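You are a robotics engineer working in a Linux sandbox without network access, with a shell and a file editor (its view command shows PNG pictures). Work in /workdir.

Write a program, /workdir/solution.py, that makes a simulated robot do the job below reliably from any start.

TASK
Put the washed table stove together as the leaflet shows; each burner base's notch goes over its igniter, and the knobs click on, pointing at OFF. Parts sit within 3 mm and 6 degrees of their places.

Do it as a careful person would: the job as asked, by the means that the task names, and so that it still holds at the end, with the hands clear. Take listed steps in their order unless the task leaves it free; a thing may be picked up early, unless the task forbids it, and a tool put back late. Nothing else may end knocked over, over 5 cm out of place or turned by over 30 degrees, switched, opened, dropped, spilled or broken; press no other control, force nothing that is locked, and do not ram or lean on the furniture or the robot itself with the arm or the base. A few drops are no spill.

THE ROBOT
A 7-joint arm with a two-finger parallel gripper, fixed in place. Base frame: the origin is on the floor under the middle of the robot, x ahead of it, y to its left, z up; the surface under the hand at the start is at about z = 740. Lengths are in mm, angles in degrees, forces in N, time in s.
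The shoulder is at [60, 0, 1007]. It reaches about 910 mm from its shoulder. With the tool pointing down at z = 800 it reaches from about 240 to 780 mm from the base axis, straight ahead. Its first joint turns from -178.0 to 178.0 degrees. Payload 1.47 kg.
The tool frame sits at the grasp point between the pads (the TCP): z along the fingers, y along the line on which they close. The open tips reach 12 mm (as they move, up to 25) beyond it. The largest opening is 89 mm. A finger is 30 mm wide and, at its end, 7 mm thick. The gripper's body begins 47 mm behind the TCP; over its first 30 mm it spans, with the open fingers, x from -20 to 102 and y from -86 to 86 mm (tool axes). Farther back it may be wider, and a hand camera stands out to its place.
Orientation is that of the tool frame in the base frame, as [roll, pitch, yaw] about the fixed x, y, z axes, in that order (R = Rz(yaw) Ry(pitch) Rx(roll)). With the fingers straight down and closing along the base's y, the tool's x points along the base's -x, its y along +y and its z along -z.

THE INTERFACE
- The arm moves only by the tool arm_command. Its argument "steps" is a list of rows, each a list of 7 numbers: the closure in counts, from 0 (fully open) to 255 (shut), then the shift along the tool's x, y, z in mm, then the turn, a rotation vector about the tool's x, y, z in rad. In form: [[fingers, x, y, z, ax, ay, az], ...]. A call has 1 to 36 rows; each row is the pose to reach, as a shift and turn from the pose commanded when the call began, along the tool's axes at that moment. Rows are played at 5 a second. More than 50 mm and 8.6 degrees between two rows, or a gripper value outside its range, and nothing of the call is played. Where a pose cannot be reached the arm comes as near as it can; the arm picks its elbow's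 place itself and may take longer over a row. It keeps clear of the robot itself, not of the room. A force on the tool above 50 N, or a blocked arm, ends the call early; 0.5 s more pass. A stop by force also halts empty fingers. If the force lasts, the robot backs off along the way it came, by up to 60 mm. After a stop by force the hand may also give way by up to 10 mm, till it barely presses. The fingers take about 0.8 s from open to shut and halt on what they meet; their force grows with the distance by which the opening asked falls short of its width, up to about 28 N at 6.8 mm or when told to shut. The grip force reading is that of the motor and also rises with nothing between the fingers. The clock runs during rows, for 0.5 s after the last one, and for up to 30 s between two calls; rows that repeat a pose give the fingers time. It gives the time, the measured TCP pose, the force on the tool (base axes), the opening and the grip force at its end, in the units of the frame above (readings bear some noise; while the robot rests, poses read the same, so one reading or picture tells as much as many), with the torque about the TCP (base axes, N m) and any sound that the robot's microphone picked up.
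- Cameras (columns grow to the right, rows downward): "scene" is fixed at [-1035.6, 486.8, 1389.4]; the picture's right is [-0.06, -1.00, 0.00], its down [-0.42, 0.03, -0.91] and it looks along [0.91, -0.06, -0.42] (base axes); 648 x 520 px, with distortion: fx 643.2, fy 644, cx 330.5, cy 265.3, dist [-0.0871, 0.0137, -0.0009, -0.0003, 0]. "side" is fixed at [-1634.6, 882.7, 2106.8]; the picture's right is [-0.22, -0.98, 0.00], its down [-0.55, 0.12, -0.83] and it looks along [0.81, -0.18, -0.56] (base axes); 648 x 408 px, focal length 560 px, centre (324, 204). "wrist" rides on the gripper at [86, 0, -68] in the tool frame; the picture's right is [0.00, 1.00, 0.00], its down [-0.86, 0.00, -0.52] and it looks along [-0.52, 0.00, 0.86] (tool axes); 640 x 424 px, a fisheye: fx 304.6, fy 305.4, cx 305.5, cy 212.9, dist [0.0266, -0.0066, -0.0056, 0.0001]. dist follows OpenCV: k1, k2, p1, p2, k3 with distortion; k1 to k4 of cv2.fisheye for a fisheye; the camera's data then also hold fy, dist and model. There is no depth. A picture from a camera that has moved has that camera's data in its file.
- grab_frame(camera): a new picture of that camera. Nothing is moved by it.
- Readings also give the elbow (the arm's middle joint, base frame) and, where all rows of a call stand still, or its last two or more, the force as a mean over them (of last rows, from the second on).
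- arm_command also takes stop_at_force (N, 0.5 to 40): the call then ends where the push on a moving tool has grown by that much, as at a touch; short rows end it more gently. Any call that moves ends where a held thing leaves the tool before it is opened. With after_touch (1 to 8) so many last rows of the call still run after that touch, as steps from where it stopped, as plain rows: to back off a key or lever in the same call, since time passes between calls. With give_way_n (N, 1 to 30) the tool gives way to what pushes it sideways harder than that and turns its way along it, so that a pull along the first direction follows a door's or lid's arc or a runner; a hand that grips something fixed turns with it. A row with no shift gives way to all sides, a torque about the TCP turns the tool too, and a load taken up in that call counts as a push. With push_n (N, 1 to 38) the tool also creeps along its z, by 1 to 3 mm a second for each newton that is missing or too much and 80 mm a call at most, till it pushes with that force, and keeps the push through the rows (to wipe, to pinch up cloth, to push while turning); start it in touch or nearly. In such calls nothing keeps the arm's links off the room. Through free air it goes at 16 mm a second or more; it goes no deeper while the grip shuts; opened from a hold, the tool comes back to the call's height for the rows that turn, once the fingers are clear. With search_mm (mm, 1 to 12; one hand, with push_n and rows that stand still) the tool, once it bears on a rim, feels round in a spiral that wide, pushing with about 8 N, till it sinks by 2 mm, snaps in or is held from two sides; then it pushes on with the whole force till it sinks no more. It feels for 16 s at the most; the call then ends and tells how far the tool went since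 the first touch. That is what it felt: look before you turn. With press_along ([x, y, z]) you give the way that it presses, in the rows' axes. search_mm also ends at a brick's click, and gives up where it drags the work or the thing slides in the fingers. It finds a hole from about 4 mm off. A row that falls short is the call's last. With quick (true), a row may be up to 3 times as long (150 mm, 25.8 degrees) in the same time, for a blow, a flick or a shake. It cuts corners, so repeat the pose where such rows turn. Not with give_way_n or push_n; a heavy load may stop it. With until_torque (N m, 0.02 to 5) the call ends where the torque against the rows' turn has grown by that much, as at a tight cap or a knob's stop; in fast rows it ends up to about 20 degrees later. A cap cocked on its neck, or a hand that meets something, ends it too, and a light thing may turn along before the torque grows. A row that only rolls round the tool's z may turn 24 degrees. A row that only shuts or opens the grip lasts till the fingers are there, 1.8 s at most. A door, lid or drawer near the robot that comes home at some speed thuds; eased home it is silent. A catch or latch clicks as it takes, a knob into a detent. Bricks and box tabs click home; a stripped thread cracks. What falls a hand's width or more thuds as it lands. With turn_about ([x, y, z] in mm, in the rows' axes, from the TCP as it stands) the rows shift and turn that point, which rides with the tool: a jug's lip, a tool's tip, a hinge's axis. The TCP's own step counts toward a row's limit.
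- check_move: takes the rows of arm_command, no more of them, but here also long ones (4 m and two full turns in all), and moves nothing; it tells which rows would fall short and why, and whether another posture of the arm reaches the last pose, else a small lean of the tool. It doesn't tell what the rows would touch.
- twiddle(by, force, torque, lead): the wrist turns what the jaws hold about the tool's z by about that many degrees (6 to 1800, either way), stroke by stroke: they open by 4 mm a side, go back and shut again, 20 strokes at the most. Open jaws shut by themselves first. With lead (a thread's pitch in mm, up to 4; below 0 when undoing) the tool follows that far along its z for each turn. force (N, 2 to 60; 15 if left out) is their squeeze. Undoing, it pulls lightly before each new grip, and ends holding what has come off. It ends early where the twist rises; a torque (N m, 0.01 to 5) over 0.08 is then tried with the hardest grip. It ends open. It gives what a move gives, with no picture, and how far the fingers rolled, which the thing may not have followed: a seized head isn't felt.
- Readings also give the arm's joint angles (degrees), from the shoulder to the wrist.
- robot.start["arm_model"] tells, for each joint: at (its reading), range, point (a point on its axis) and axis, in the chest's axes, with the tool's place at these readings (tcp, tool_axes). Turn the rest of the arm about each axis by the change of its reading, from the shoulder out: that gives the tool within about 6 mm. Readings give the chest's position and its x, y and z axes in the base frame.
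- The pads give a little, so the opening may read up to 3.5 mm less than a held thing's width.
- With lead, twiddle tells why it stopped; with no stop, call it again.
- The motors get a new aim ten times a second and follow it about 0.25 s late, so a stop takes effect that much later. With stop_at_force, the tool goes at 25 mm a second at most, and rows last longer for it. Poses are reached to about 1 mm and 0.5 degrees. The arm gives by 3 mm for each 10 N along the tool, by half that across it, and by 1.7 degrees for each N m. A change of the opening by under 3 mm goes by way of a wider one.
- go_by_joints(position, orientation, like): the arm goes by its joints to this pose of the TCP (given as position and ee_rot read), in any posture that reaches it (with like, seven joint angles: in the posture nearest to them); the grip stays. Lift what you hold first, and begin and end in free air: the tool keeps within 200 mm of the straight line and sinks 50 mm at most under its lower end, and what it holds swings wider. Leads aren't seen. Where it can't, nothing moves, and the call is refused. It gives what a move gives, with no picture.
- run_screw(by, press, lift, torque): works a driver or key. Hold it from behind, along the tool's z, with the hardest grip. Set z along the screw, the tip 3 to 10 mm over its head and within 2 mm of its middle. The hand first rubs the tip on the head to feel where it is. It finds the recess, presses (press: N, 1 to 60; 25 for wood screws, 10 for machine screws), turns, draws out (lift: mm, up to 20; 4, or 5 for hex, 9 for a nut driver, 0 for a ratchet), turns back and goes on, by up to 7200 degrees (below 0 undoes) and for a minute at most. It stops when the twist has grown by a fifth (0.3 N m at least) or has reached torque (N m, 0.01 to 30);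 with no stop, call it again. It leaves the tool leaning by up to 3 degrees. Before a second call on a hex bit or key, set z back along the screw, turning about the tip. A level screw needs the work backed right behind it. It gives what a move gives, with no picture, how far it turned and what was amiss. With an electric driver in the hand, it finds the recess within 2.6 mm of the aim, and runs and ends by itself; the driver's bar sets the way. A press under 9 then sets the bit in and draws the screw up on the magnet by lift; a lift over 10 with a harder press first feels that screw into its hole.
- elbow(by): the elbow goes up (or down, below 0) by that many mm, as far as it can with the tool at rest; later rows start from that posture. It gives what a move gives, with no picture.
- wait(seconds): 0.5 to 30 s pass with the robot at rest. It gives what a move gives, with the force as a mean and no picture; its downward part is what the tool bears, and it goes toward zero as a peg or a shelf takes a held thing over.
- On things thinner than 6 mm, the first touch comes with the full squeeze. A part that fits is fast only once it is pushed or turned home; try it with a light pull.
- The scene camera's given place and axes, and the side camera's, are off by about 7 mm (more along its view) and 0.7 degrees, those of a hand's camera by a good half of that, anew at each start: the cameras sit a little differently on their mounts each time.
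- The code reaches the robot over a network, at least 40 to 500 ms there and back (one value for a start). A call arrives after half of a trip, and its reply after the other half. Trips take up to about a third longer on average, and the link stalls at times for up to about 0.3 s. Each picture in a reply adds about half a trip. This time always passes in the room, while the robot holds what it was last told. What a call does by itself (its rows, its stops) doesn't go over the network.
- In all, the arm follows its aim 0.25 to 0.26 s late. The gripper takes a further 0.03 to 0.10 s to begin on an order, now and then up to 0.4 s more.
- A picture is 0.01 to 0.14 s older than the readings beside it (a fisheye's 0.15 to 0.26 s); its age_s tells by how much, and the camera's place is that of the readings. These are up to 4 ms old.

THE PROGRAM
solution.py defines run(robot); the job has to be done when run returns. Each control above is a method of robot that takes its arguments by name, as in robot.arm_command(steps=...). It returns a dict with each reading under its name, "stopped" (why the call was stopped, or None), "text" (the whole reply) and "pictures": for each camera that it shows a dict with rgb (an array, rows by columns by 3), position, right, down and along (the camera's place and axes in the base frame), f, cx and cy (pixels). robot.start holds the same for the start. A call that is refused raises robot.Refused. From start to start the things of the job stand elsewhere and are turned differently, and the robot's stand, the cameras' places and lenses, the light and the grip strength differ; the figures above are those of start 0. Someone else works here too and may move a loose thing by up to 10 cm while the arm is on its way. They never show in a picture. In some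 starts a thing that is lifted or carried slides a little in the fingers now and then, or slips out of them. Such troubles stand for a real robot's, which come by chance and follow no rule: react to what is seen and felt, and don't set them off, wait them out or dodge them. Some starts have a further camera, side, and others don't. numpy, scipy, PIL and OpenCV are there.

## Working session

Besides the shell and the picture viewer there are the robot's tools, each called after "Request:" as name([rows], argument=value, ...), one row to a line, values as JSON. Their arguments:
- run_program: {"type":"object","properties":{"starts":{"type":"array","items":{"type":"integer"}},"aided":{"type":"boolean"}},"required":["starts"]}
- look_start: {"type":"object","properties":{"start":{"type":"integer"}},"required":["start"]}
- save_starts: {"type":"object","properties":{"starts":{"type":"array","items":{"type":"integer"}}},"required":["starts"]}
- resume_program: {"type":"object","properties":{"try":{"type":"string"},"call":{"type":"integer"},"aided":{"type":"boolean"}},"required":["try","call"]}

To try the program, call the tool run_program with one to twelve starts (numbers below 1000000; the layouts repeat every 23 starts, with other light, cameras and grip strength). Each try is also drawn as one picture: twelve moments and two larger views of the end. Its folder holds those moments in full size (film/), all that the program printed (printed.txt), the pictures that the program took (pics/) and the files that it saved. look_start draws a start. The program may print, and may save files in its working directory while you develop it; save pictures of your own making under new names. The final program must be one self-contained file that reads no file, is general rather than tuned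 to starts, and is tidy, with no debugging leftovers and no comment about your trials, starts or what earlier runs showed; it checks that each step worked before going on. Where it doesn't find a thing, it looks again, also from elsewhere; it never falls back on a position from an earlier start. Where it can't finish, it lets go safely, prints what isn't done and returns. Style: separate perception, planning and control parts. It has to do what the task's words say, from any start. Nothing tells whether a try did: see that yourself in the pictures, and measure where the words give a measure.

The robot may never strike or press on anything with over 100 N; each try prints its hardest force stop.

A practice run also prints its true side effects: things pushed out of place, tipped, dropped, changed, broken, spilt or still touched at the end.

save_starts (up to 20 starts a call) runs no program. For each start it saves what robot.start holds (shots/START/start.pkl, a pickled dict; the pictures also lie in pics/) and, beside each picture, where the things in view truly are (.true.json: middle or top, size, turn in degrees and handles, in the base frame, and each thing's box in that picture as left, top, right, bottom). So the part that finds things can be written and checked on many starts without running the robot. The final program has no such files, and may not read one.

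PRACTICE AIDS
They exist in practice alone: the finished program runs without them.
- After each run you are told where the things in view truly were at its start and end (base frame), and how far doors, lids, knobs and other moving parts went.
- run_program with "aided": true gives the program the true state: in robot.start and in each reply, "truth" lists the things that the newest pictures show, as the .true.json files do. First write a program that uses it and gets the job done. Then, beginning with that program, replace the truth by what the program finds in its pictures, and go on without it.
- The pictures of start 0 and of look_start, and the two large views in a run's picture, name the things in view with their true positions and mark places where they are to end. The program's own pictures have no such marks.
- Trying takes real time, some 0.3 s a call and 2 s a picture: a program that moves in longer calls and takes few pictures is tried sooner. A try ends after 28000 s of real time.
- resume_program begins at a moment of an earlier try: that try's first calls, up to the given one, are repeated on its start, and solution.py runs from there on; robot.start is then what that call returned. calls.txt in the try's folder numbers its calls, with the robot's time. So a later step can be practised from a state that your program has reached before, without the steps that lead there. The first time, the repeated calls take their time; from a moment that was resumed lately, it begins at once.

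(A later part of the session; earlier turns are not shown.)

View /workdir/pics/scenes0.png

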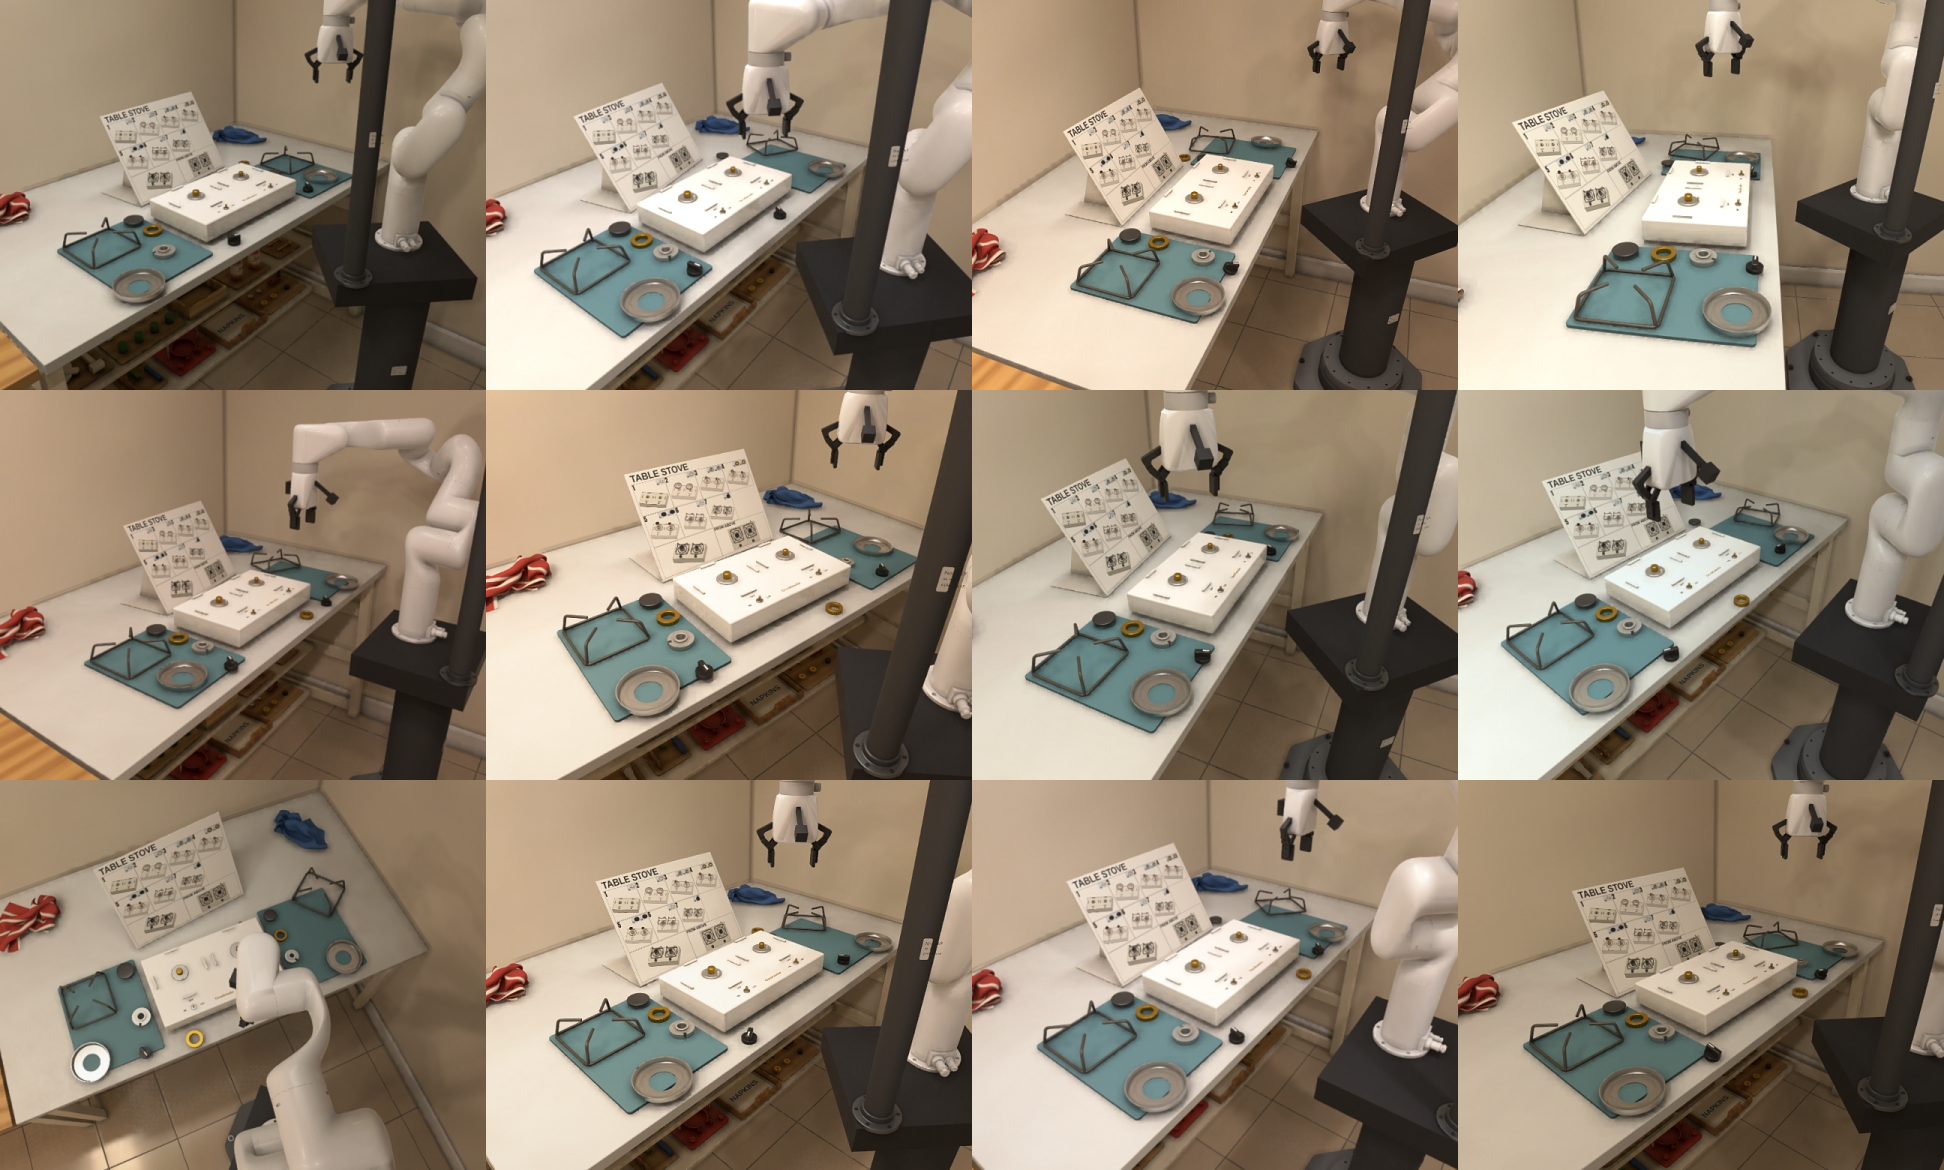

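View /workdir/pics/wrists0.png

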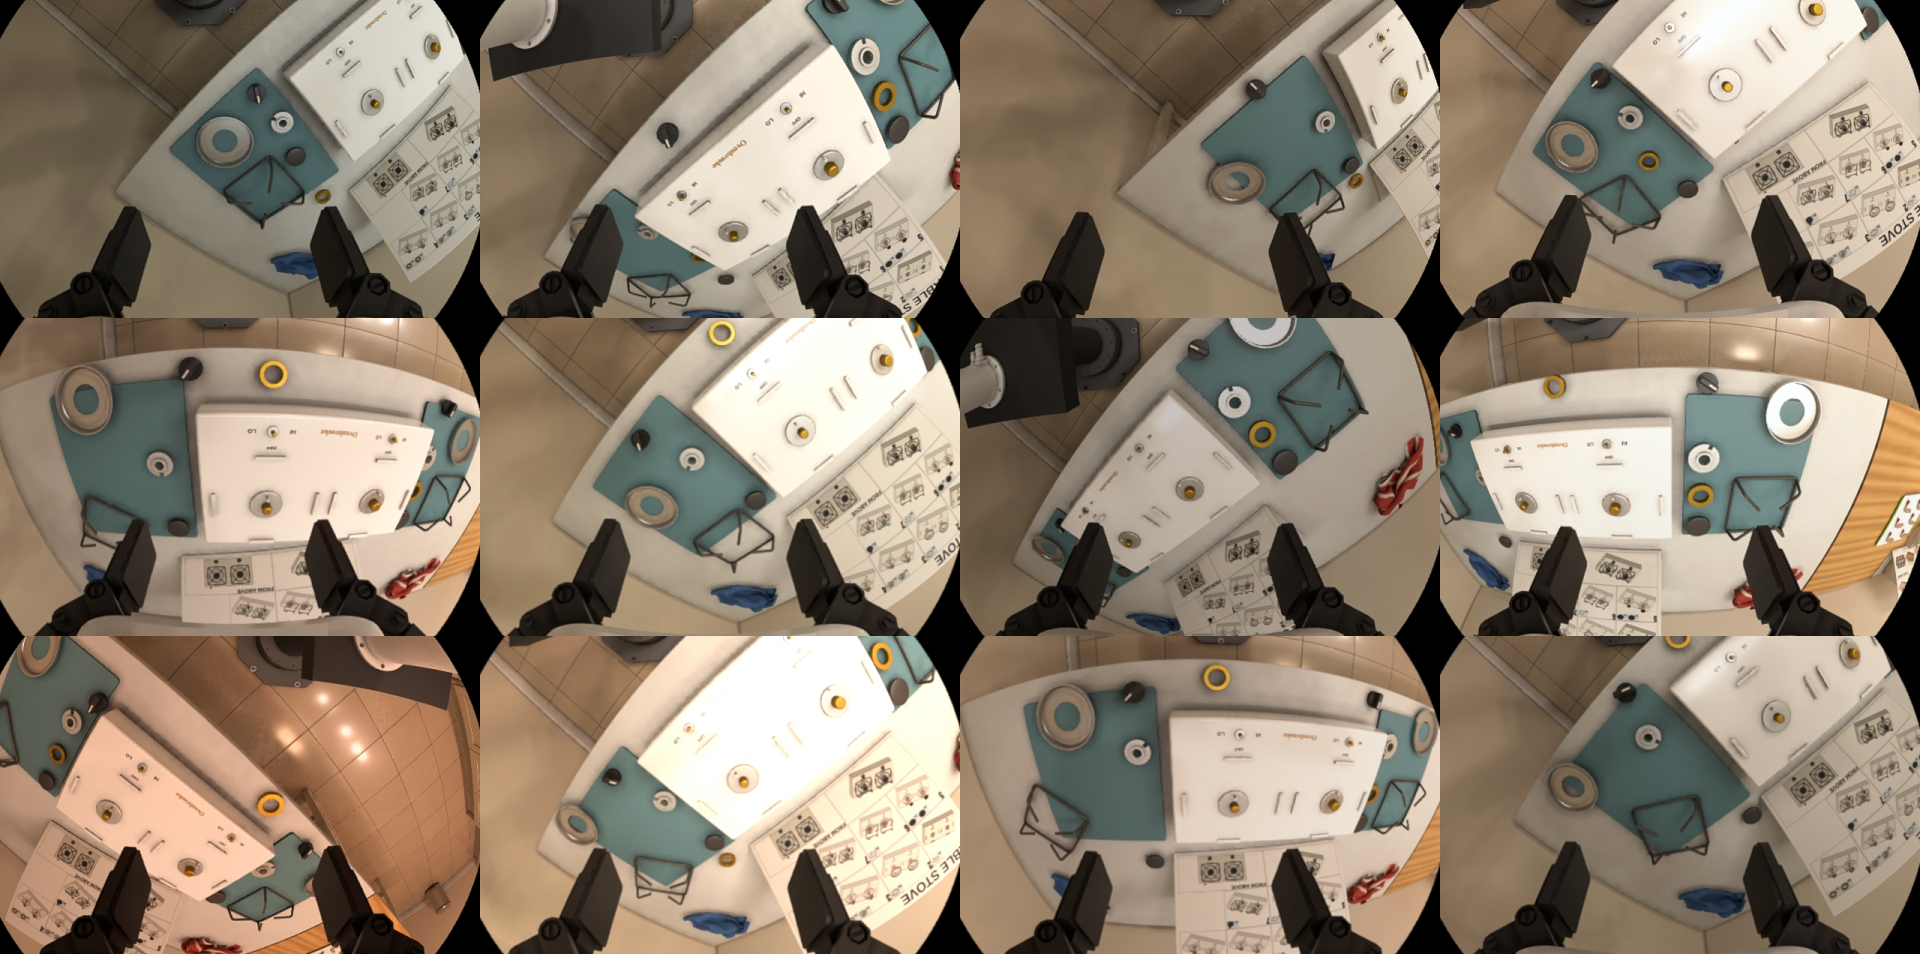

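```bash
mkdir -p /workdir/dev; cd /workdir; cat > dev/base.py <<'E'
import numpy as np, cv2, pickle, time
from scipy.spatial.transform import Rotation as Rot

def rz(d): return Rot.from_euler('z',d,degrees=True).as_matrix()
def down(heading, lean=0.0):
    return rz(heading) @ Rot.from_euler('y',-lean,degrees=True).as_matrix() @ np.diag([-1.,1,-1])
class Arm:
    def __init__(s,robot):
        s.r=robot; s.last=robot.start; s.g=0
        s.p=np.array(robot.start['position'],float); s.R=Rot.from_euler('xyz',robot.start['ee_rot'],degrees=True).as_matrix()
        s.n=0
    def meas(s):
        return np.array(s.last['position'],float), Rot.from_euler('xyz',s.last['ee_rot'],degrees=True).as_matrix()
    def move(s,p,R=None,g=None,step=40,hold=1,**kw):
        R=s.R if R is None else R; p=np.array(p,float)
        if g is not None: s.g=g
        while True:
            d=s.R.T@(p-s.p); w=Rot.from_matrix(s.R.T@R).as_rotvec()
            n=int(max(1,np.ceil(np.linalg.norm(d)/step),np.ceil(np.degrees(np.linalg.norm(w))/8)))
            m=min(n,36-hold)
            rows=[[s.g,*(d*i/n),*(w*i/n)] for i in range(1,m+1)]
            rows+= [rows[-1]]*hold
            s.last=s.r.arm_command(steps=[[float(x) for x in r] for r in rows],**kw)
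            s.p=s.p+s.R@d*m/n; s.R=s.R@Rot.from_rotvec(w*m/n).as_matrix()
            if s.last['stopped']:
                print('STOP',s.last['text']); s.p,s.R=s.meas(); break
            if m==n: break
        return s.last
    def snap(s,name):
        r=s.r.grab_frame(camera='wrist')
        pic=r['pictures']['wrist']
        pickle.dump({k:v for k,v in r.items()},open('snap_%s.pkl'%name,'wb'))
        return pic
    def look(s,target,heading,dist,lean=-31.1):
        R=down(heading,lean)
        al=R@np.array([-0.5167,0,0.8561]); cam=np.array(target)-al*dist
        return s.move(cam-R@np.array([86,0,-68.]),R)
E
cat dev/base.py > solution.py; cat >> solution.py <<'E'
def run(robot):
    a=Arm(robot)
    r=a.move([450,20,1080],down(0))
    print(r['text'], list(r['pictures']), list(r))
    a.snap('a')
    r=a.look([810,20,880],0,300,lean=20); print(r['text']); a.snap('leaf')
    for i,(y,z,x) in enumerate([(110,930,840),(-70,930,840),(110,830,770),(-70,830,770)]):
        r=a.look([x,y,z],0,170,lean=20); print(r['position'],r['ee_rot']); a.snap('leaf%d'%i)
    a.move([500,20,1000],down(0))
    for i,(x,y) in enumerate([(570,115),(570,-75),(460,115),(460,-75)]):
        r=a.look([x,y,805],0,170); print(r['position'],r['ee_rot']); a.snap('top%d'%i)
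        r=a.move([x,y,860],down(0)); print(r['position'],r['ee_rot']); a.snap('obl%d'%i)
    print(r['text'])
E
```

```text
(no output)
```

Request:
run_program(starts=[10], aided=true)

```text
start 10: the program ran to its end; ended at 35 s after 29 calls; force stops 0; side effects: none; picture: runs/004_start10/film.png
truly, at the start (base frame, mm): table stove middle [539.0, 20.0, 783.0], turned -90.0 degrees; drip pan middle [397.0, 432.0, 755.0], turned 91.0 degrees; large burner base middle [450.0, 284.0, 756.0], turned 65.0 degrees; large flame ring middle [575.0, 279.0, 754.0], turned -90.0 degrees; large burner cap middle [659.0, 279.0, 755.0], turned -90.0 degrees; wire grate middle [611.0, 420.0, 773.0], turned -90.0 degrees; drip pan middle [410.0, -367.0, 755.0], turned -35.0 degrees; small burner base middle [482.0, -240.0, 756.0], turned -139.0 degrees; small flame ring middle [360.0, -107.0, 746.0], turned -89.0 degrees; small burner cap middle [763.0, -236.0, 747.0], turned -147.0 degrees; wire grate middle [645.0, -473.0, 771.0], turned -129.0 degrees; gas knob middle [359.0, 217.0, 752.0], turned -106.0 degrees; gas knob middle [380.0, -238.0, 760.0], turned -137.0 degrees; small burner board middle [535.0, -335.0, 744.0], turned -90.0 degrees
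truly, at the end (base frame, mm): table stove middle [539.0, 20.0, 783.0], turned -90.0 degrees; drip pan middle [397.0, 432.0, 755.0], turned 91.0 degrees; large burner base middle [450.0, 284.0, 756.0], turned 65.0 degrees; large flame ring middle [575.0, 279.0, 754.0], turned -90.0 degrees; large burner cap middle [659.0, 279.0, 755.0], turned -90.0 degrees; wire grate middle [611.0, 420.0, 773.0], turned -90.0 degrees; drip pan middle [410.0, -367.0, 755.0], turned -35.0 degrees; small burner base middle [482.0, -240.0, 756.0], turned -139.0 degrees; small flame ring middle [360.0, -107.0, 746.0], turned -89.0 degrees; small burner cap middle [763.0, -236.0, 747.0], turned -147.0 degrees; wire grate middle [645.0, -473.0, 771.0], turned -129.0 degrees; gas knob middle [359.0, 217.0, 752.0], turned -106.0 degrees; gas knob middle [380.0, -238.0, 760.0], turned -137.0 degrees; small burner board middle [535.0, -335.0, 744.0], turned -90.0 degrees; table stove leaflet middle [821.0, 26.0, 873.0], turned -87.0 degrees
time_s: 1.9
position: [449.6, 19.5, 1079.6]
ee_rot: [-180.0, 0.0, 180.0]
wrist_force: [-0.7, 0.6, 0.3]
torque: [0.01, 0.0, -0.01]
grip_width: 88.9
grasp_force: 0.1
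joint angles: [-37.7, -21.2, 33.1, 115.7, 11.5, 82.5, 172.1]
elbow: [28.7, 63.5, 1296.7]
joints allow a turn about the tool's z of: [60.0, -360.0]
chest position: [-0.1, -0.0, 1007.0]
chest axes: [[1.0, 0.0001, 0.0], [-0.0001, 1.0, 0.0], [0.0, 0.0, 1.0]] [] ['stopped', 'text', 'time_s', 'position', 'ee_rot', 'wrist_force', 'torque', 'grip_width', 'grasp_force', 'joint angles', 'elbow', "joints allow a turn about the tool's z of", 'chest position', 'chest axes', 'truth', 'pictures']
time_s: 4.4
position: [679.4, 20.6, 1032.5]
ee_rot: [179.9, 19.7, 180.0]
wrist_force: [0.9, -0.2, 0.5]
torque: [0.01, 0.03, -0.03]
grip_width: 88.9
grasp_force: 0.0
joint angles: [-123.0, -26.3, 113.0, 95.4, 30.9, 56.1, 163.0]
elbow: [180.7, 99.6, 1259.7]
joints allow a turn about the tool's z of: [20.0, -350.0]
chest position: [-0.1, -0.0, 1007.0]
chest axes: [[1.0, 0.0, 0.0], [0.0, 1.0, 0.0], [0.0, 0.0, 1.0]]
[811.6, 109.5, 1002.7] [179.9, 19.8, -180.0]
[809.4, -72.4, 999.2] [179.9, 19.8, 179.9]
[740.2, 109.5, 903.3] [179.9, 19.8, 179.9]
[740.2, -70.7, 902.6] [179.9, 19.8, 179.9]
[609.7, 113.9, 870.5] [179.8, -31.1, -179.8]
[570.9, 115.5, 858.7] [179.9, -0.2, -179.9]
[607.7, -75.0, 872.5] [-179.8, -31.1, -180.0]
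[569.4, -74.8, 859.8] [179.7, -0.1, 179.9]
[499.7, 114.9, 873.4] [179.9, -30.9, 180.0]
[460.1, 114.6, 860.2] [180.0, 0.1, -179.8]
[498.4, -74.4, 872.6] [179.8, -31.2, -179.8]
[460.6, -75.5, 859.5] [179.9, -0.2, -179.9]
time_s: 34.5
position: [460.6, -75.5, 859.5]
ee_rot: [179.9, -0.2, -179.9]
wrist_force: [0.3, 0.2, 1.1]
torque: [0.02, 0.0, 0.0]
grip_width: 88.9
grasp_force: 0.0
joint angles: [-98.5, -29.9, 85.1, 136.5, 38.3, 53.4, 140.4]
elbow: [132.6, 131.8, 1264.1]
joints allow a turn about the tool's z of: [50.0, -340.0]
chest position: [-0.2, -0.0, 1007.0]
chest axes: [[1.0, 0.0, 0.0], [0.0, 1.0, 0.0], [0.0, 0.0, 1.0]]
```

```bash
cd /workdir; ls runs/004_start10 runs/004_start10/pics; cat > dev/mont.py <<'E'
import sys,pickle,cv2,numpy as np
def mont(files,out,cols=2,scale=1.5,rot=True):
    ims=[]
    for f in files:
        im=pickle.load(open(f,'rb'))['pictures']['wrist']['rgb'][...,::-1] if f.endswith('pkl') else cv2.imread(f)
        if rot: im=im[::-1,::-1]
        ims.append(cv2.resize(im,None,fx=scale,fy=scale,interpolation=cv2.INTER_CUBIC))
    while len(ims)%cols: ims.append(ims[0]*0)
    cv2.imwrite(out,np.vstack([np.hstack(ims[i:i+cols]) for i in range(0,len(ims),cols)]))
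if __name__=='__main__':
    mont(sys.argv[4:],sys.argv[1],int(sys.argv[2]),float(sys.argv[3]))
E
R=runs/004_start10; python3 dev/mont.py pics/m.png 2 1.5 $R/snap_leaf[0-3].pkl;python3 dev/mont.py pics/m2.png 2 1.5 $R/snap_top[0-3].pkl
```

```text
runs/004_start10:
calls.txt
film
film.png
pics
printed.txt
snap_a.pkl
snap_leaf.pkl
snap_leaf0.pkl
snap_leaf1.pkl
snap_leaf2.pkl
snap_leaf3.pkl
snap_obl0.pkl
snap_obl1.pkl
snap_obl2.pkl
snap_obl3.pkl
snap_top0.pkl
snap_top1.pkl
snap_top2.pkl
snap_top3.pkl
solution.py

runs/004_start10/pics:
000_scene.json
000_scene.png
000_side.json
000_side.png
000_wrist.json
000_wrist.png
002_wrist.json
002_wrist.png
004_wrist.json
004_wrist.png
007_wrist.json
007_wrist.png
009_wrist.json
009_wrist.png
011_wrist.json
011_wrist.png
014_wrist.json
014_wrist.png
017_wrist.json
017_wrist.png
020_wrist.json
020_wrist.png
022_wrist.json
022_wrist.png
024_wrist.json
024_wrist.png
027_wrist.json
027_wrist.png
029_wrist.json
029_wrist.png
032_wrist.json
032_wrist.png
034_wrist.json
034_wrist.png
```

View /workdir/pics/m.png

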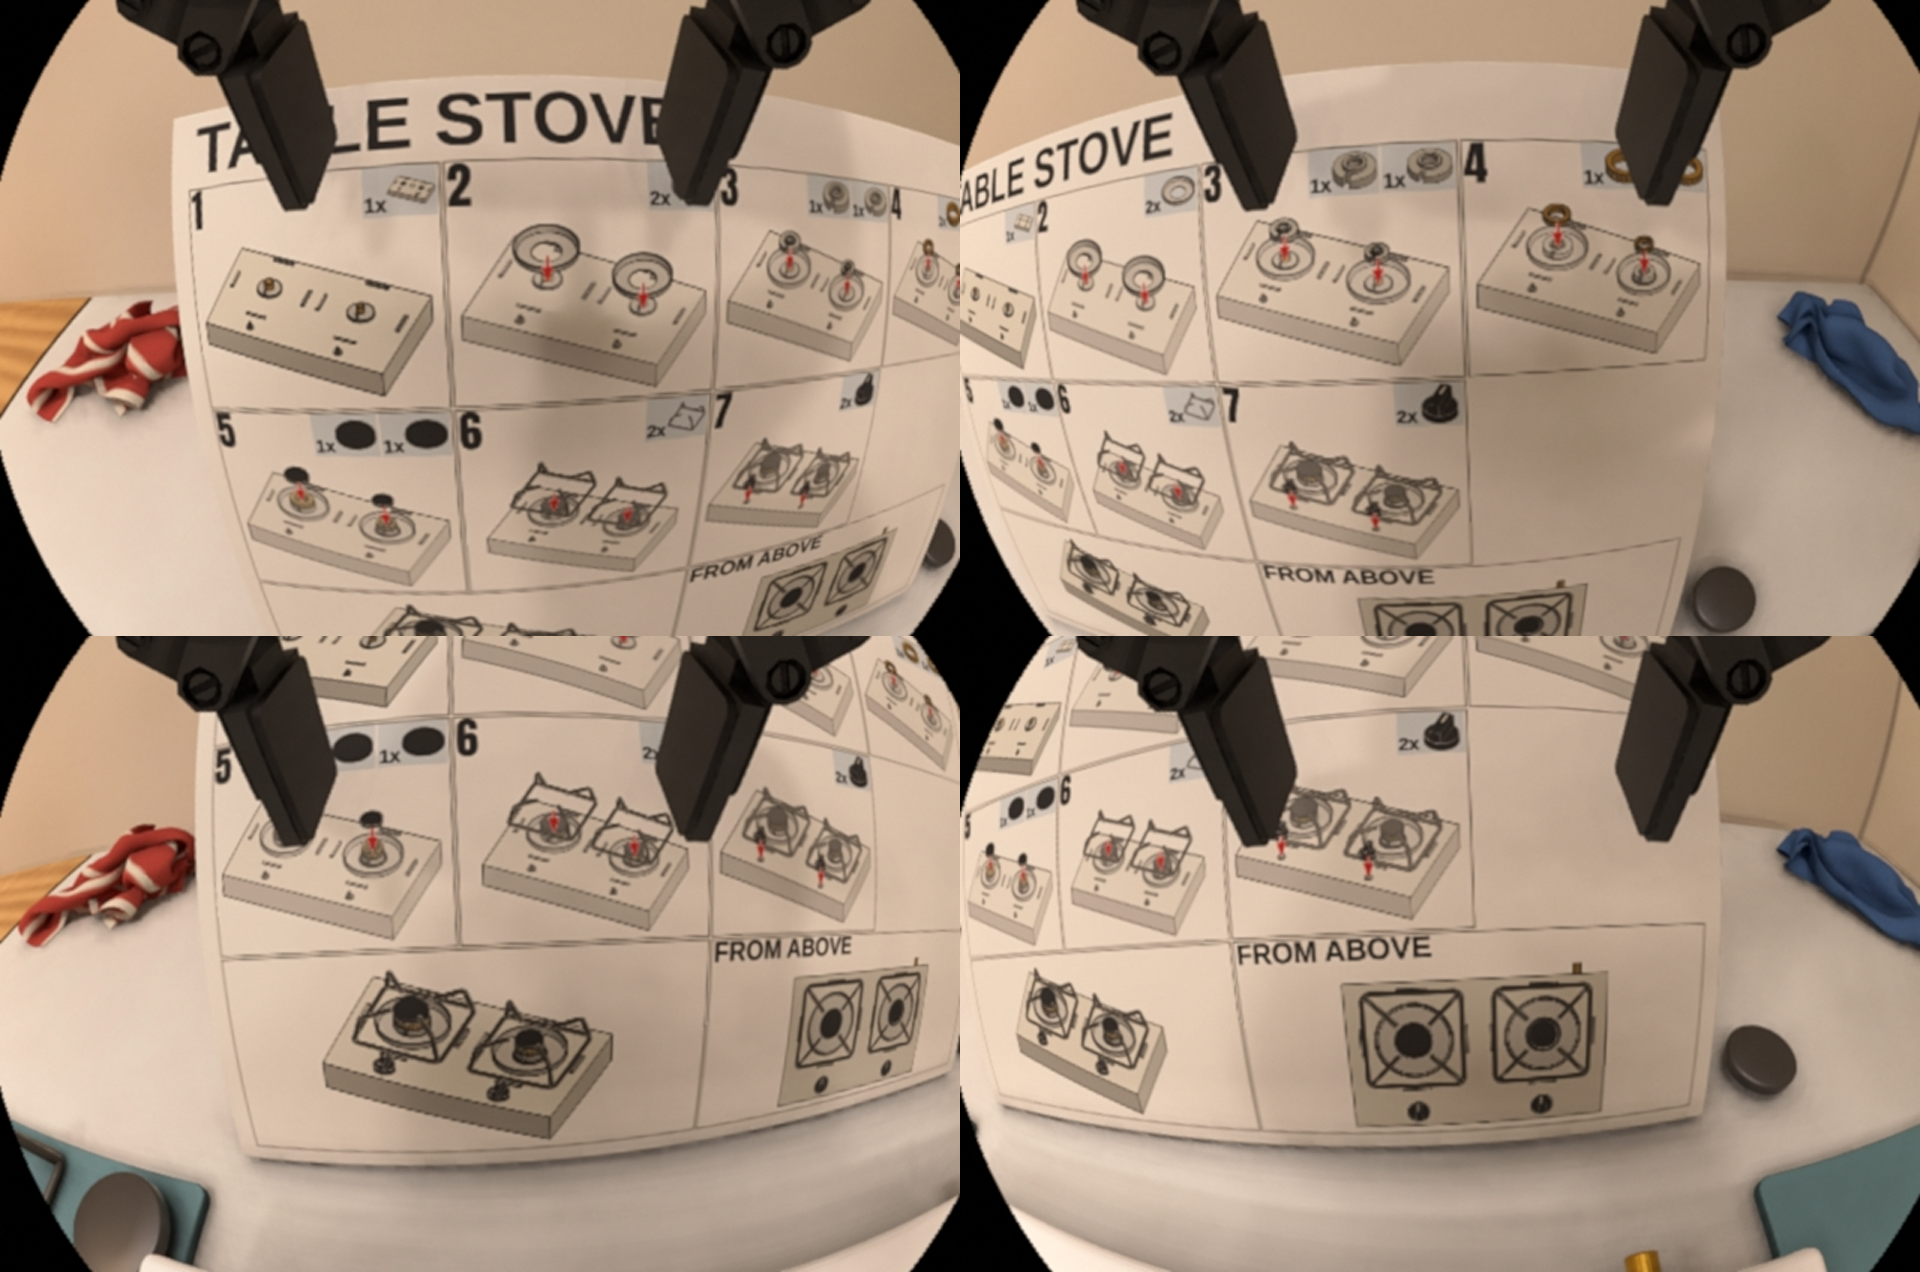

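View /workdir/pics/m2.png

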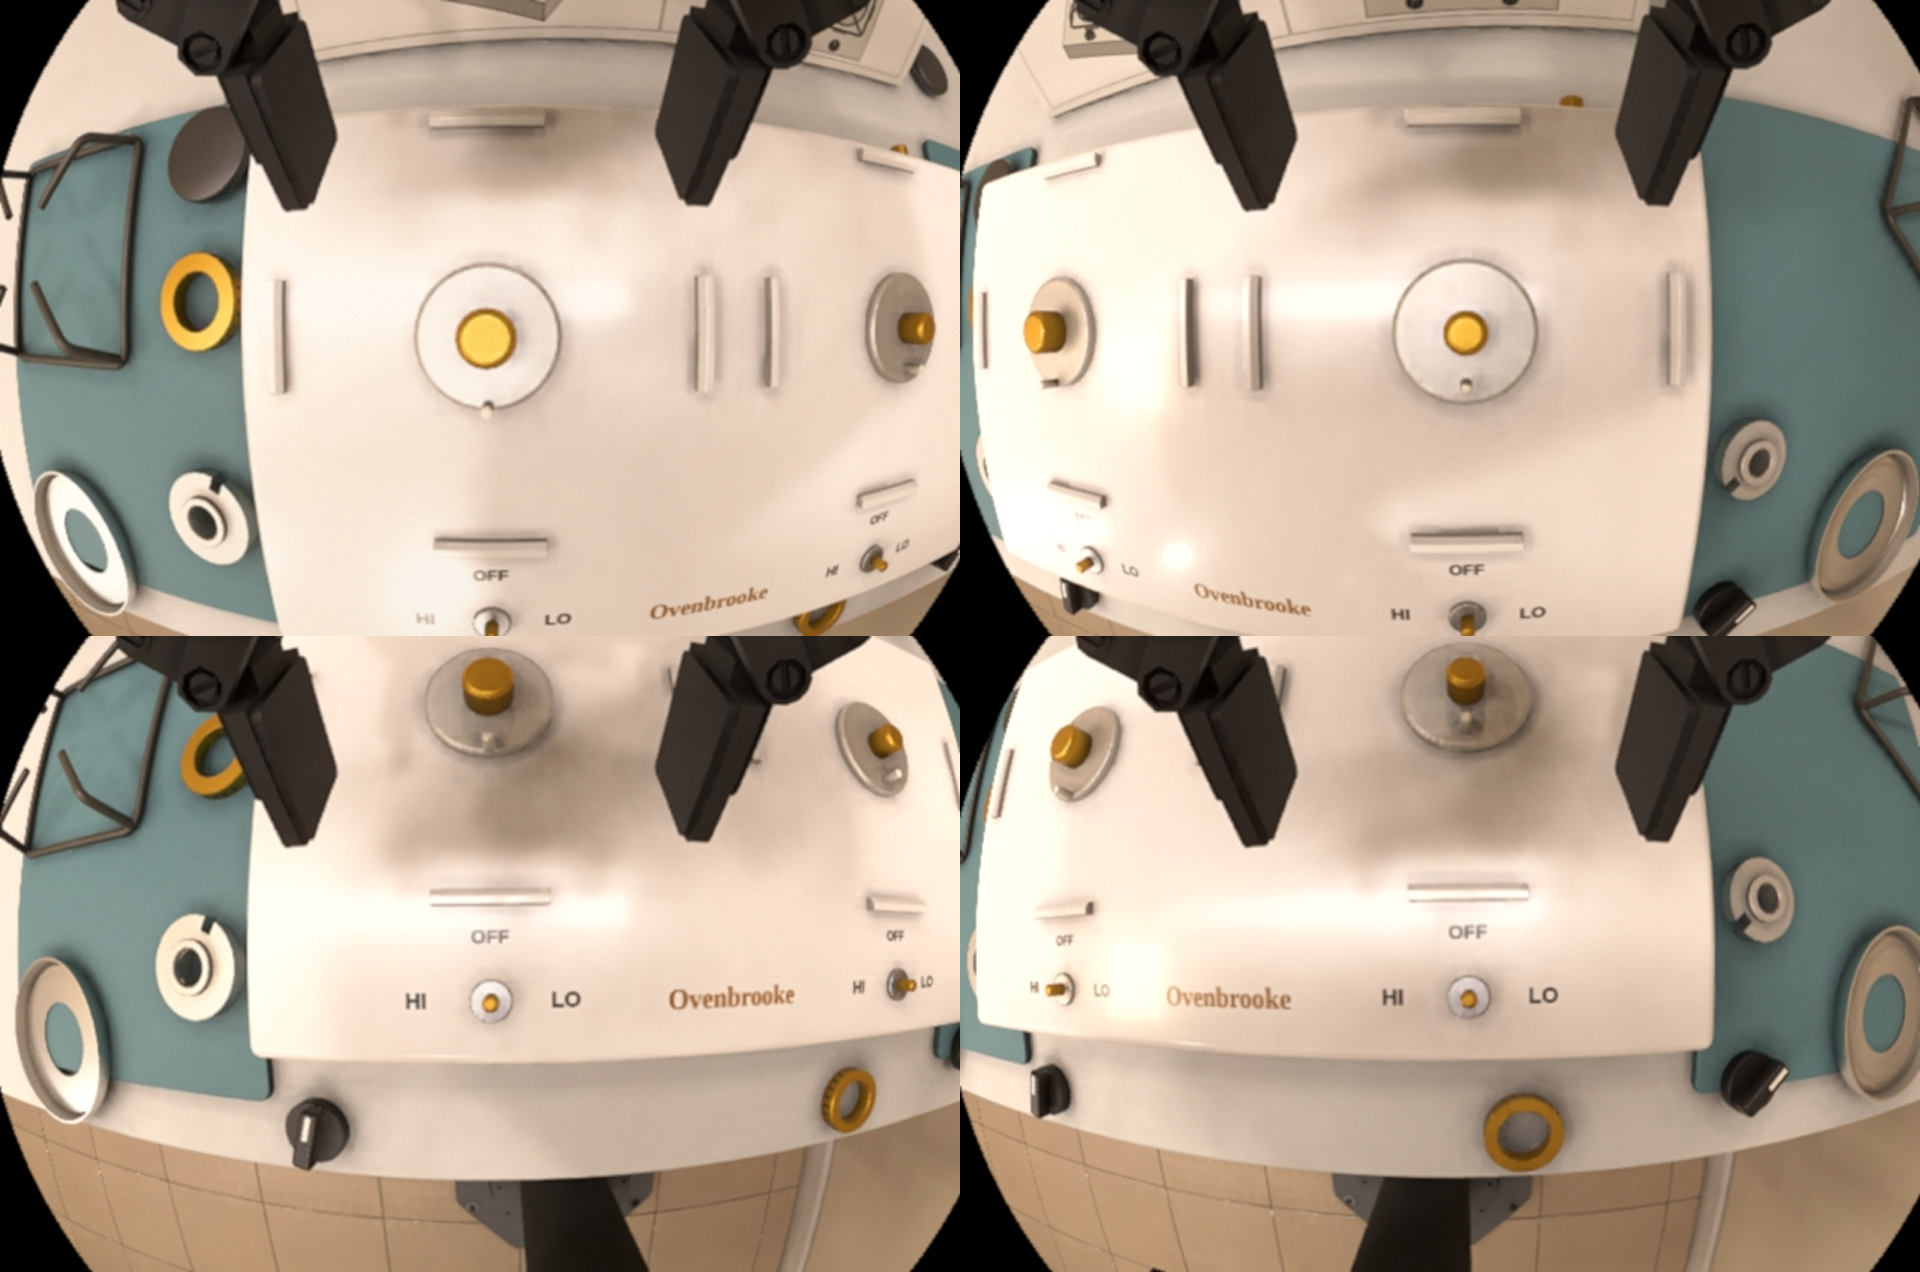

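```bash
cd /workdir; cat dev/base.py > solution.py; cat >> solution.py <<'E'
def run(robot):
    a=Arm(robot)
    a.move([450,20,1000],down(0))
    T=dict(panL=(397,432,755),baseL=(450,284,757),ringL=(575,279,755),capL=(659,279,755),knobL=(359,217,752),grateL=(611,420,775),
           jetL=(568,114,810),stemL=(445,114,805),jetS=(568,-76,810),stemS=(445,-76,805),ringS=(360,-107,746),baseS=(482,-240,756),capS=(763,-236,747))
    for n,t in T.items():
        t=np.array(t,float); h=np.degrees(np.arctan2(t[1],t[0]-60))
        if n[:3] in('jet','ste'): h=0
        big=n[:3] in ('pan','gra')
        V=[(h,175 if big else 150,-31.1),(h,190 if big else 150,0),(h+45,190 if big else 155,20),(h-45,190 if big else 155,20)]
        if n in('baseL','ringL','capL','knobL','baseS','ringS'): V=[(hh,d+25,l) for hh,d,l in V[:2]]
        if n in('capL','capS','grateL'): V=[(h,200,-10),(h,190,10)]
        if n=='baseS': V+=[(-70,160,20)]
        if n in('baseL','ringL'): V+=[(75,160,20)]
        if n=='knobL': V+=[(70,150,20)]
        for i,(hh,d,l) in enumerate(V):
            a.move([*a.p[:2],930])
            R=down(hh,l); p=t-R@np.array([-0.5167,0,0.8561])*d-R@np.array([86,0,-68.])
            a.move([*p[:2],930],R)
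            r=a.move(p,R,step=25,hold=2); print(n,i,p.round(),r['position'],r['ee_rot']); a.snap('%s%d'%(n,i))
E
```

```text
(no output)
```

Request:
run_program(starts=[10])

```text
start 10: the program ran to its end; ended at 239 s after 161 calls; force stops 1, the hardest at 55 N; side effects: none; picture: runs/005_start10/film.png
truly, at the start (base frame, mm): table stove middle [539.0, 20.0, 783.0], turned -90.0 degrees; drip pan middle [397.0, 432.0, 755.0], turned 91.0 degrees; large burner base middle [450.0, 284.0, 756.0], turned 65.0 degrees; large flame ring middle [575.0, 279.0, 754.0], turned -90.0 degrees; large burner cap middle [659.0, 279.0, 755.0], turned -90.0 degrees; wire grate middle [611.0, 420.0, 773.0], turned -90.0 degrees; drip pan middle [410.0, -367.0, 755.0], turned -35.0 degrees; small burner base middle [482.0, -240.0, 756.0], turned -139.0 degrees; small flame ring middle [360.0, -107.0, 746.0], turned -89.0 degrees; small burner cap middle [763.0, -236.0, 747.0], turned -147.0 degrees; wire grate middle [645.0, -473.0, 771.0], turned -129.0 degrees; gas knob middle [359.0, 217.0, 752.0], turned -106.0 degrees; gas knob middle [380.0, -238.0, 760.0], turned -137.0 degrees; small burner board middle [535.0, -335.0, 744.0], turned -90.0 degrees
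truly, at the end (base frame, mm): table stove middle [539.0, 20.0, 783.0], turned -90.0 degrees; drip pan middle [397.0, 432.0, 755.0], turned 91.0 degrees; large burner base middle [450.0, 284.0, 756.0], turned 65.0 degrees; large flame ring middle [575.0, 279.0, 754.0], turned -90.0 degrees; large burner cap middle [659.0, 279.0, 755.0], turned -90.0 degrees; wire grate middle [610.0, 426.0, 773.0], turned -92.0 degrees; drip pan middle [410.0, -367.0, 755.0], turned -35.0 degrees; small burner base middle [482.0, -240.0, 756.0], turned -139.0 degrees; small flame ring middle [360.0, -107.0, 746.0], turned -89.0 degrees; small burner cap middle [763.0, -236.0, 747.0], turned -147.0 degrees; wire grate middle [645.0, -473.0, 771.0], turned -129.0 degrees; gas knob middle [359.0, 217.0, 752.0], turned -106.0 degrees; gas knob middle [380.0, -238.0, 760.0], turned -137.0 degrees; table stove leaflet middle [821.0, 26.0, 873.0], turned -87.0 degrees; small burner board middle [535.0, -335.0, 744.0], turned -90.0 degrees; blue napkin middle [971.0, -497.0, 756.0]
rot: [180.0, -5.3, -79.1]
wrist_force: [0.4, 0.7, 1.3]
torque: [-0.05, 0.06, 0.01]
grip_width: 89.3
grasp_force: 0.1
joint angles: [-95.5, -57.9, 106.3, 104.3, 55.3, 67.1, 71.7]
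elbow: [134.4, 250.8, 1150.5]
joints allow a turn about the tool's z of: [110.0, -280.0]
chest position: [-0.1, -0.0, 1007.0]
chest axes: [[1.0, 0.0001, 0.0], [-0.0001, 1.0, 0.0], [0.0, 0.0, 1.0]]
stops so far: 1, the hardest at 55 N
stopped in row 5: the force on the tool passed its limit at 55 N (the readings are from after the stop); the commanded pose is now the measured one
knobL 0 [390. 240. 824.] [553.7, 229.9, 817.9] [180.0, -5.3, -79.1]
knobL 1 [355. 214. 834.] [355.7, 215.3, 831.6] [-179.7, 0.6, -143.8]
knobL 2 [355. 205. 812.] [356.2, 206.3, 809.7] [-179.3, 20.6, -110.0]
grateL 0 [612. 421. 880.] [592.5, 405.2, 879.4] [179.6, -7.3, -140.0]
grateL 1 [588. 403. 866.] [570.2, 387.9, 863.3] [179.6, 12.9, -140.5]
jetL 0 [606. 114. 857.] [602.4, 99.5, 844.5] [177.7, -29.1, -176.4]
jetL 1 [576. 114. 870.] [569.9, 100.5, 857.9] [178.0, 1.9, -177.6]
jetL 2 [556. 102. 873.] [550.9, 84.5, 859.5] [-179.9, 22.8, -132.5]
jetL 3 [556. 126. 873.] [549.0, 104.9, 902.1] [177.2, 20.7, 150.4]
stemL 0 [483. 114. 852.] [480.5, 73.8, 880.7] [178.1, -28.9, -162.7]
stemL 1 [453. 114. 865.] [452.4, 65.2, 890.8] [178.5, 2.1, -163.4]
stemL 2 [433. 102. 868.] [436.8, 47.9, 892.2] [-179.2, 22.5, -118.3]
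stemL 3 [433. 126. 868.] [430.2, 70.3, 892.3] [177.2, 20.6, 150.5]
jetS 0 [606. -76. 857.] [644.6, -65.9, 884.3] [179.7, -25.6, -166.0]
jetS 1 [576. -76. 870.] [613.7, -73.1, 894.7] [179.7, 5.3, -166.4]
jetS 2 [556. -88. 873.] [597.2, -90.4, 895.8] [-176.0, 23.8, -119.8]
jetS 3 [556. -64. 873.] [590.8, -66.9, 895.7] [175.5, 23.6, 147.2]
stemS 0 [483. -76. 852.] [526.8, -95.1, 869.3] [179.7, -25.7, -165.9]
stemS 1 [453. -76. 865.] [495.4, -101.2, 878.4] [179.7, 5.2, -166.2]
stemS 2 [433. -88. 868.] [478.3, -117.0, 879.5] [-175.9, 24.0, -119.6]
stemS 3 [433. -64. 868.] [471.0, -94.6, 880.5] [175.6, 23.5, 147.2]
ringS 0 [ 396. -120.  818.] [456.2, -154.9, 826.2] [177.6, -26.1, 175.2]
ringS 1 [ 356. -106.  828.] [411.7, -152.6, 831.3] [177.9, 4.7, 174.2]
baseS 0 [ 515. -259.  828.] [594.3, -258.0, 846.6] [176.7, -24.8, 166.2]
baseS 1 [ 478. -238.  838.] [551.2, -247.2, 851.5] [177.2, 6.2, 164.6]
baseS 2 [ 475. -221.  822.] [546.3, -228.3, 833.3] [173.3, 22.7, 121.9]
capS 0 [ 764. -236.  852.] [758.7, -195.7, 892.8] [179.4, 3.9, 162.2]
capS 1 [ 736. -227.  838.] [736.1, -188.6, 870.2] [179.3, 23.7, 161.8]
```

```bash
cd /workdir; head -40 runs/005_start10/printed.txt | cut -c1-250; head -5 runs/005_start10/calls.txt | cut -c1-300; python3 - <<'E'
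import pickle
for n in ['baseL2','ringL2','capL0','capL1','grateL0']:
    print(n,pickle.load(open(f'runs/005_start10/snap_{n}.pkl','rb'))['text'].replace('\n',' | '))
E
R=runs/005_start10; python3 dev/mont.py pics/m.png 2 1.5 $R/snap_panL[0-3].pkl
```

```text
panL 0 [421. 462. 827.] [422.9, 436.2, 824.8] [-179.1, -29.5, -130.9]
panL 1 [390. 422. 850.] [390.1, 396.6, 847.2] [-179.4, 1.7, -130.9]
panL 2 [402. 389. 840.] [402.1, 363.3, 838.2] [-178.0, 20.4, -85.2]
panL 3 [354. 427. 840.] [382.1, 381.3, 836.7] [-179.0, 21.3, -124.2]
baseL 0 [481. 307. 829.] [544.3, 402.5, 832.0] [-177.3, -25.7, -99.2]
baseL 1 [446. 281. 839.] [539.5, 359.4, 836.9] [-177.4, 5.2, -97.7]
baseL 2 [445. 264. 823.] [550.1, 347.4, 821.1] [-174.2, 22.5, -56.8]
ringL 0 [609. 297. 827.] [588.5, 458.6, 853.7] [178.7, -4.9, -85.3]
ringL 1 [571. 277. 837.] [589.7, 416.7, 843.4] [178.5, 26.2, -86.4]
ringL 2 [570. 259. 821.] [605.0, 415.2, 825.0] [-157.4, 37.7, -28.3]
capL 0 [660. 279. 860.] [626.8, 480.7, 896.5] [176.9, 16.0, -89.6]
capL 1 [633. 267. 846.] [626.5, 460.7, 873.3] [176.3, 36.1, -91.0]
STOP time_s: 78.0
position: [553.7, 229.9, 817.9]
ee_rot: [180.0, -5.3, -79.1]
wrist_force: [0.4, 0.7, 1.3]
torque: [-0.05, 0.06, 0.01]
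grip_width: 89.3
grasp_force: 0.1
joint angles: [-95.5, -57.9, 106.3, 104.3, 55.3, 67.1, 71.7]
elbow: [134.4, 250.8, 1150.5]
joints allow a turn about the tool's z of: [110.0, -280.0]
chest position: [-0.1, -0.0, 1007.0]
chest axes: [[1.0, 0.0001, 0.0], [-0.0001, 1.0, 0.0], [0.0, 0.0, 1.0]]
stops so far: 1, the hardest at 55 N
stopped in row 5: the force on the tool passed its limit at 55 N (the readings are from after the stop); the commanded pose is now the measured one
knobL 0 [390. 240. 824.] [553.7, 229.9, 817.9] [180.0, -5.3, -79.1]
knobL 1 [355. 214. 834.] [355.7, 215.3, 831.6] [-179.7, 0.6, -143.8]
knobL 2 [355. 205. 812.] [356.2, 206.3, 809.7] [-179.3, 20.6, -110.0]
grateL 0 [612. 421. 880.] [592.5, 405.2, 879.4] [179.6, -7.3, -140.0]
grateL 1 [588. 403. 866.] [570.2, 387.9, 863.3] [179.6, 12.9, -140.5]
jetL 0 [606. 114. 857.] [602.4, 99.5, 844.5] [177.7, -29.1, -176.4]
jetL 1 [576. 114. 870.] [569.9, 100.5, 857.9] [178.0, 1.9, -177.6]
jetL 2 [556. 102. 873.] [550.9, 84.5, 859.5] [-179.9, 22.8, -132.5]
jetL 3 [556. 126. 873.] [549.0, 104.9, 902.1] [177.2, 20.7, 150.4]
stemL 0 [483. 114. 852.] [480.5, 73.8, 880.7] [178.1, -28.9, -162.7]
stemL 1 [453. 114. 865.] [452.4, 65.2, 890.8] [178.5, 2.1, -163.4]
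stemL 2 [433. 102. 868.] [436.8, 47.9, 892.2] [-179.2, 22.5, -118.3]
stemL 3 [433. 126. 868.] [430.2, 70.3, 892.3] [177.2, 20.6, 150.5]
jetS 0 [606. -76. 857.] [644.6, -65.9, 884.3] [179.7, -25.6, -166.0]
1 1.9 s arm_command
2 3.2 s arm_command
3 6.6 s arm_command
4 8.7 s arm_command
5 8.9 s grab_frame
baseL2 taken
ringL2 taken
capL0 taken
capL1 taken
grateL0 taken
```

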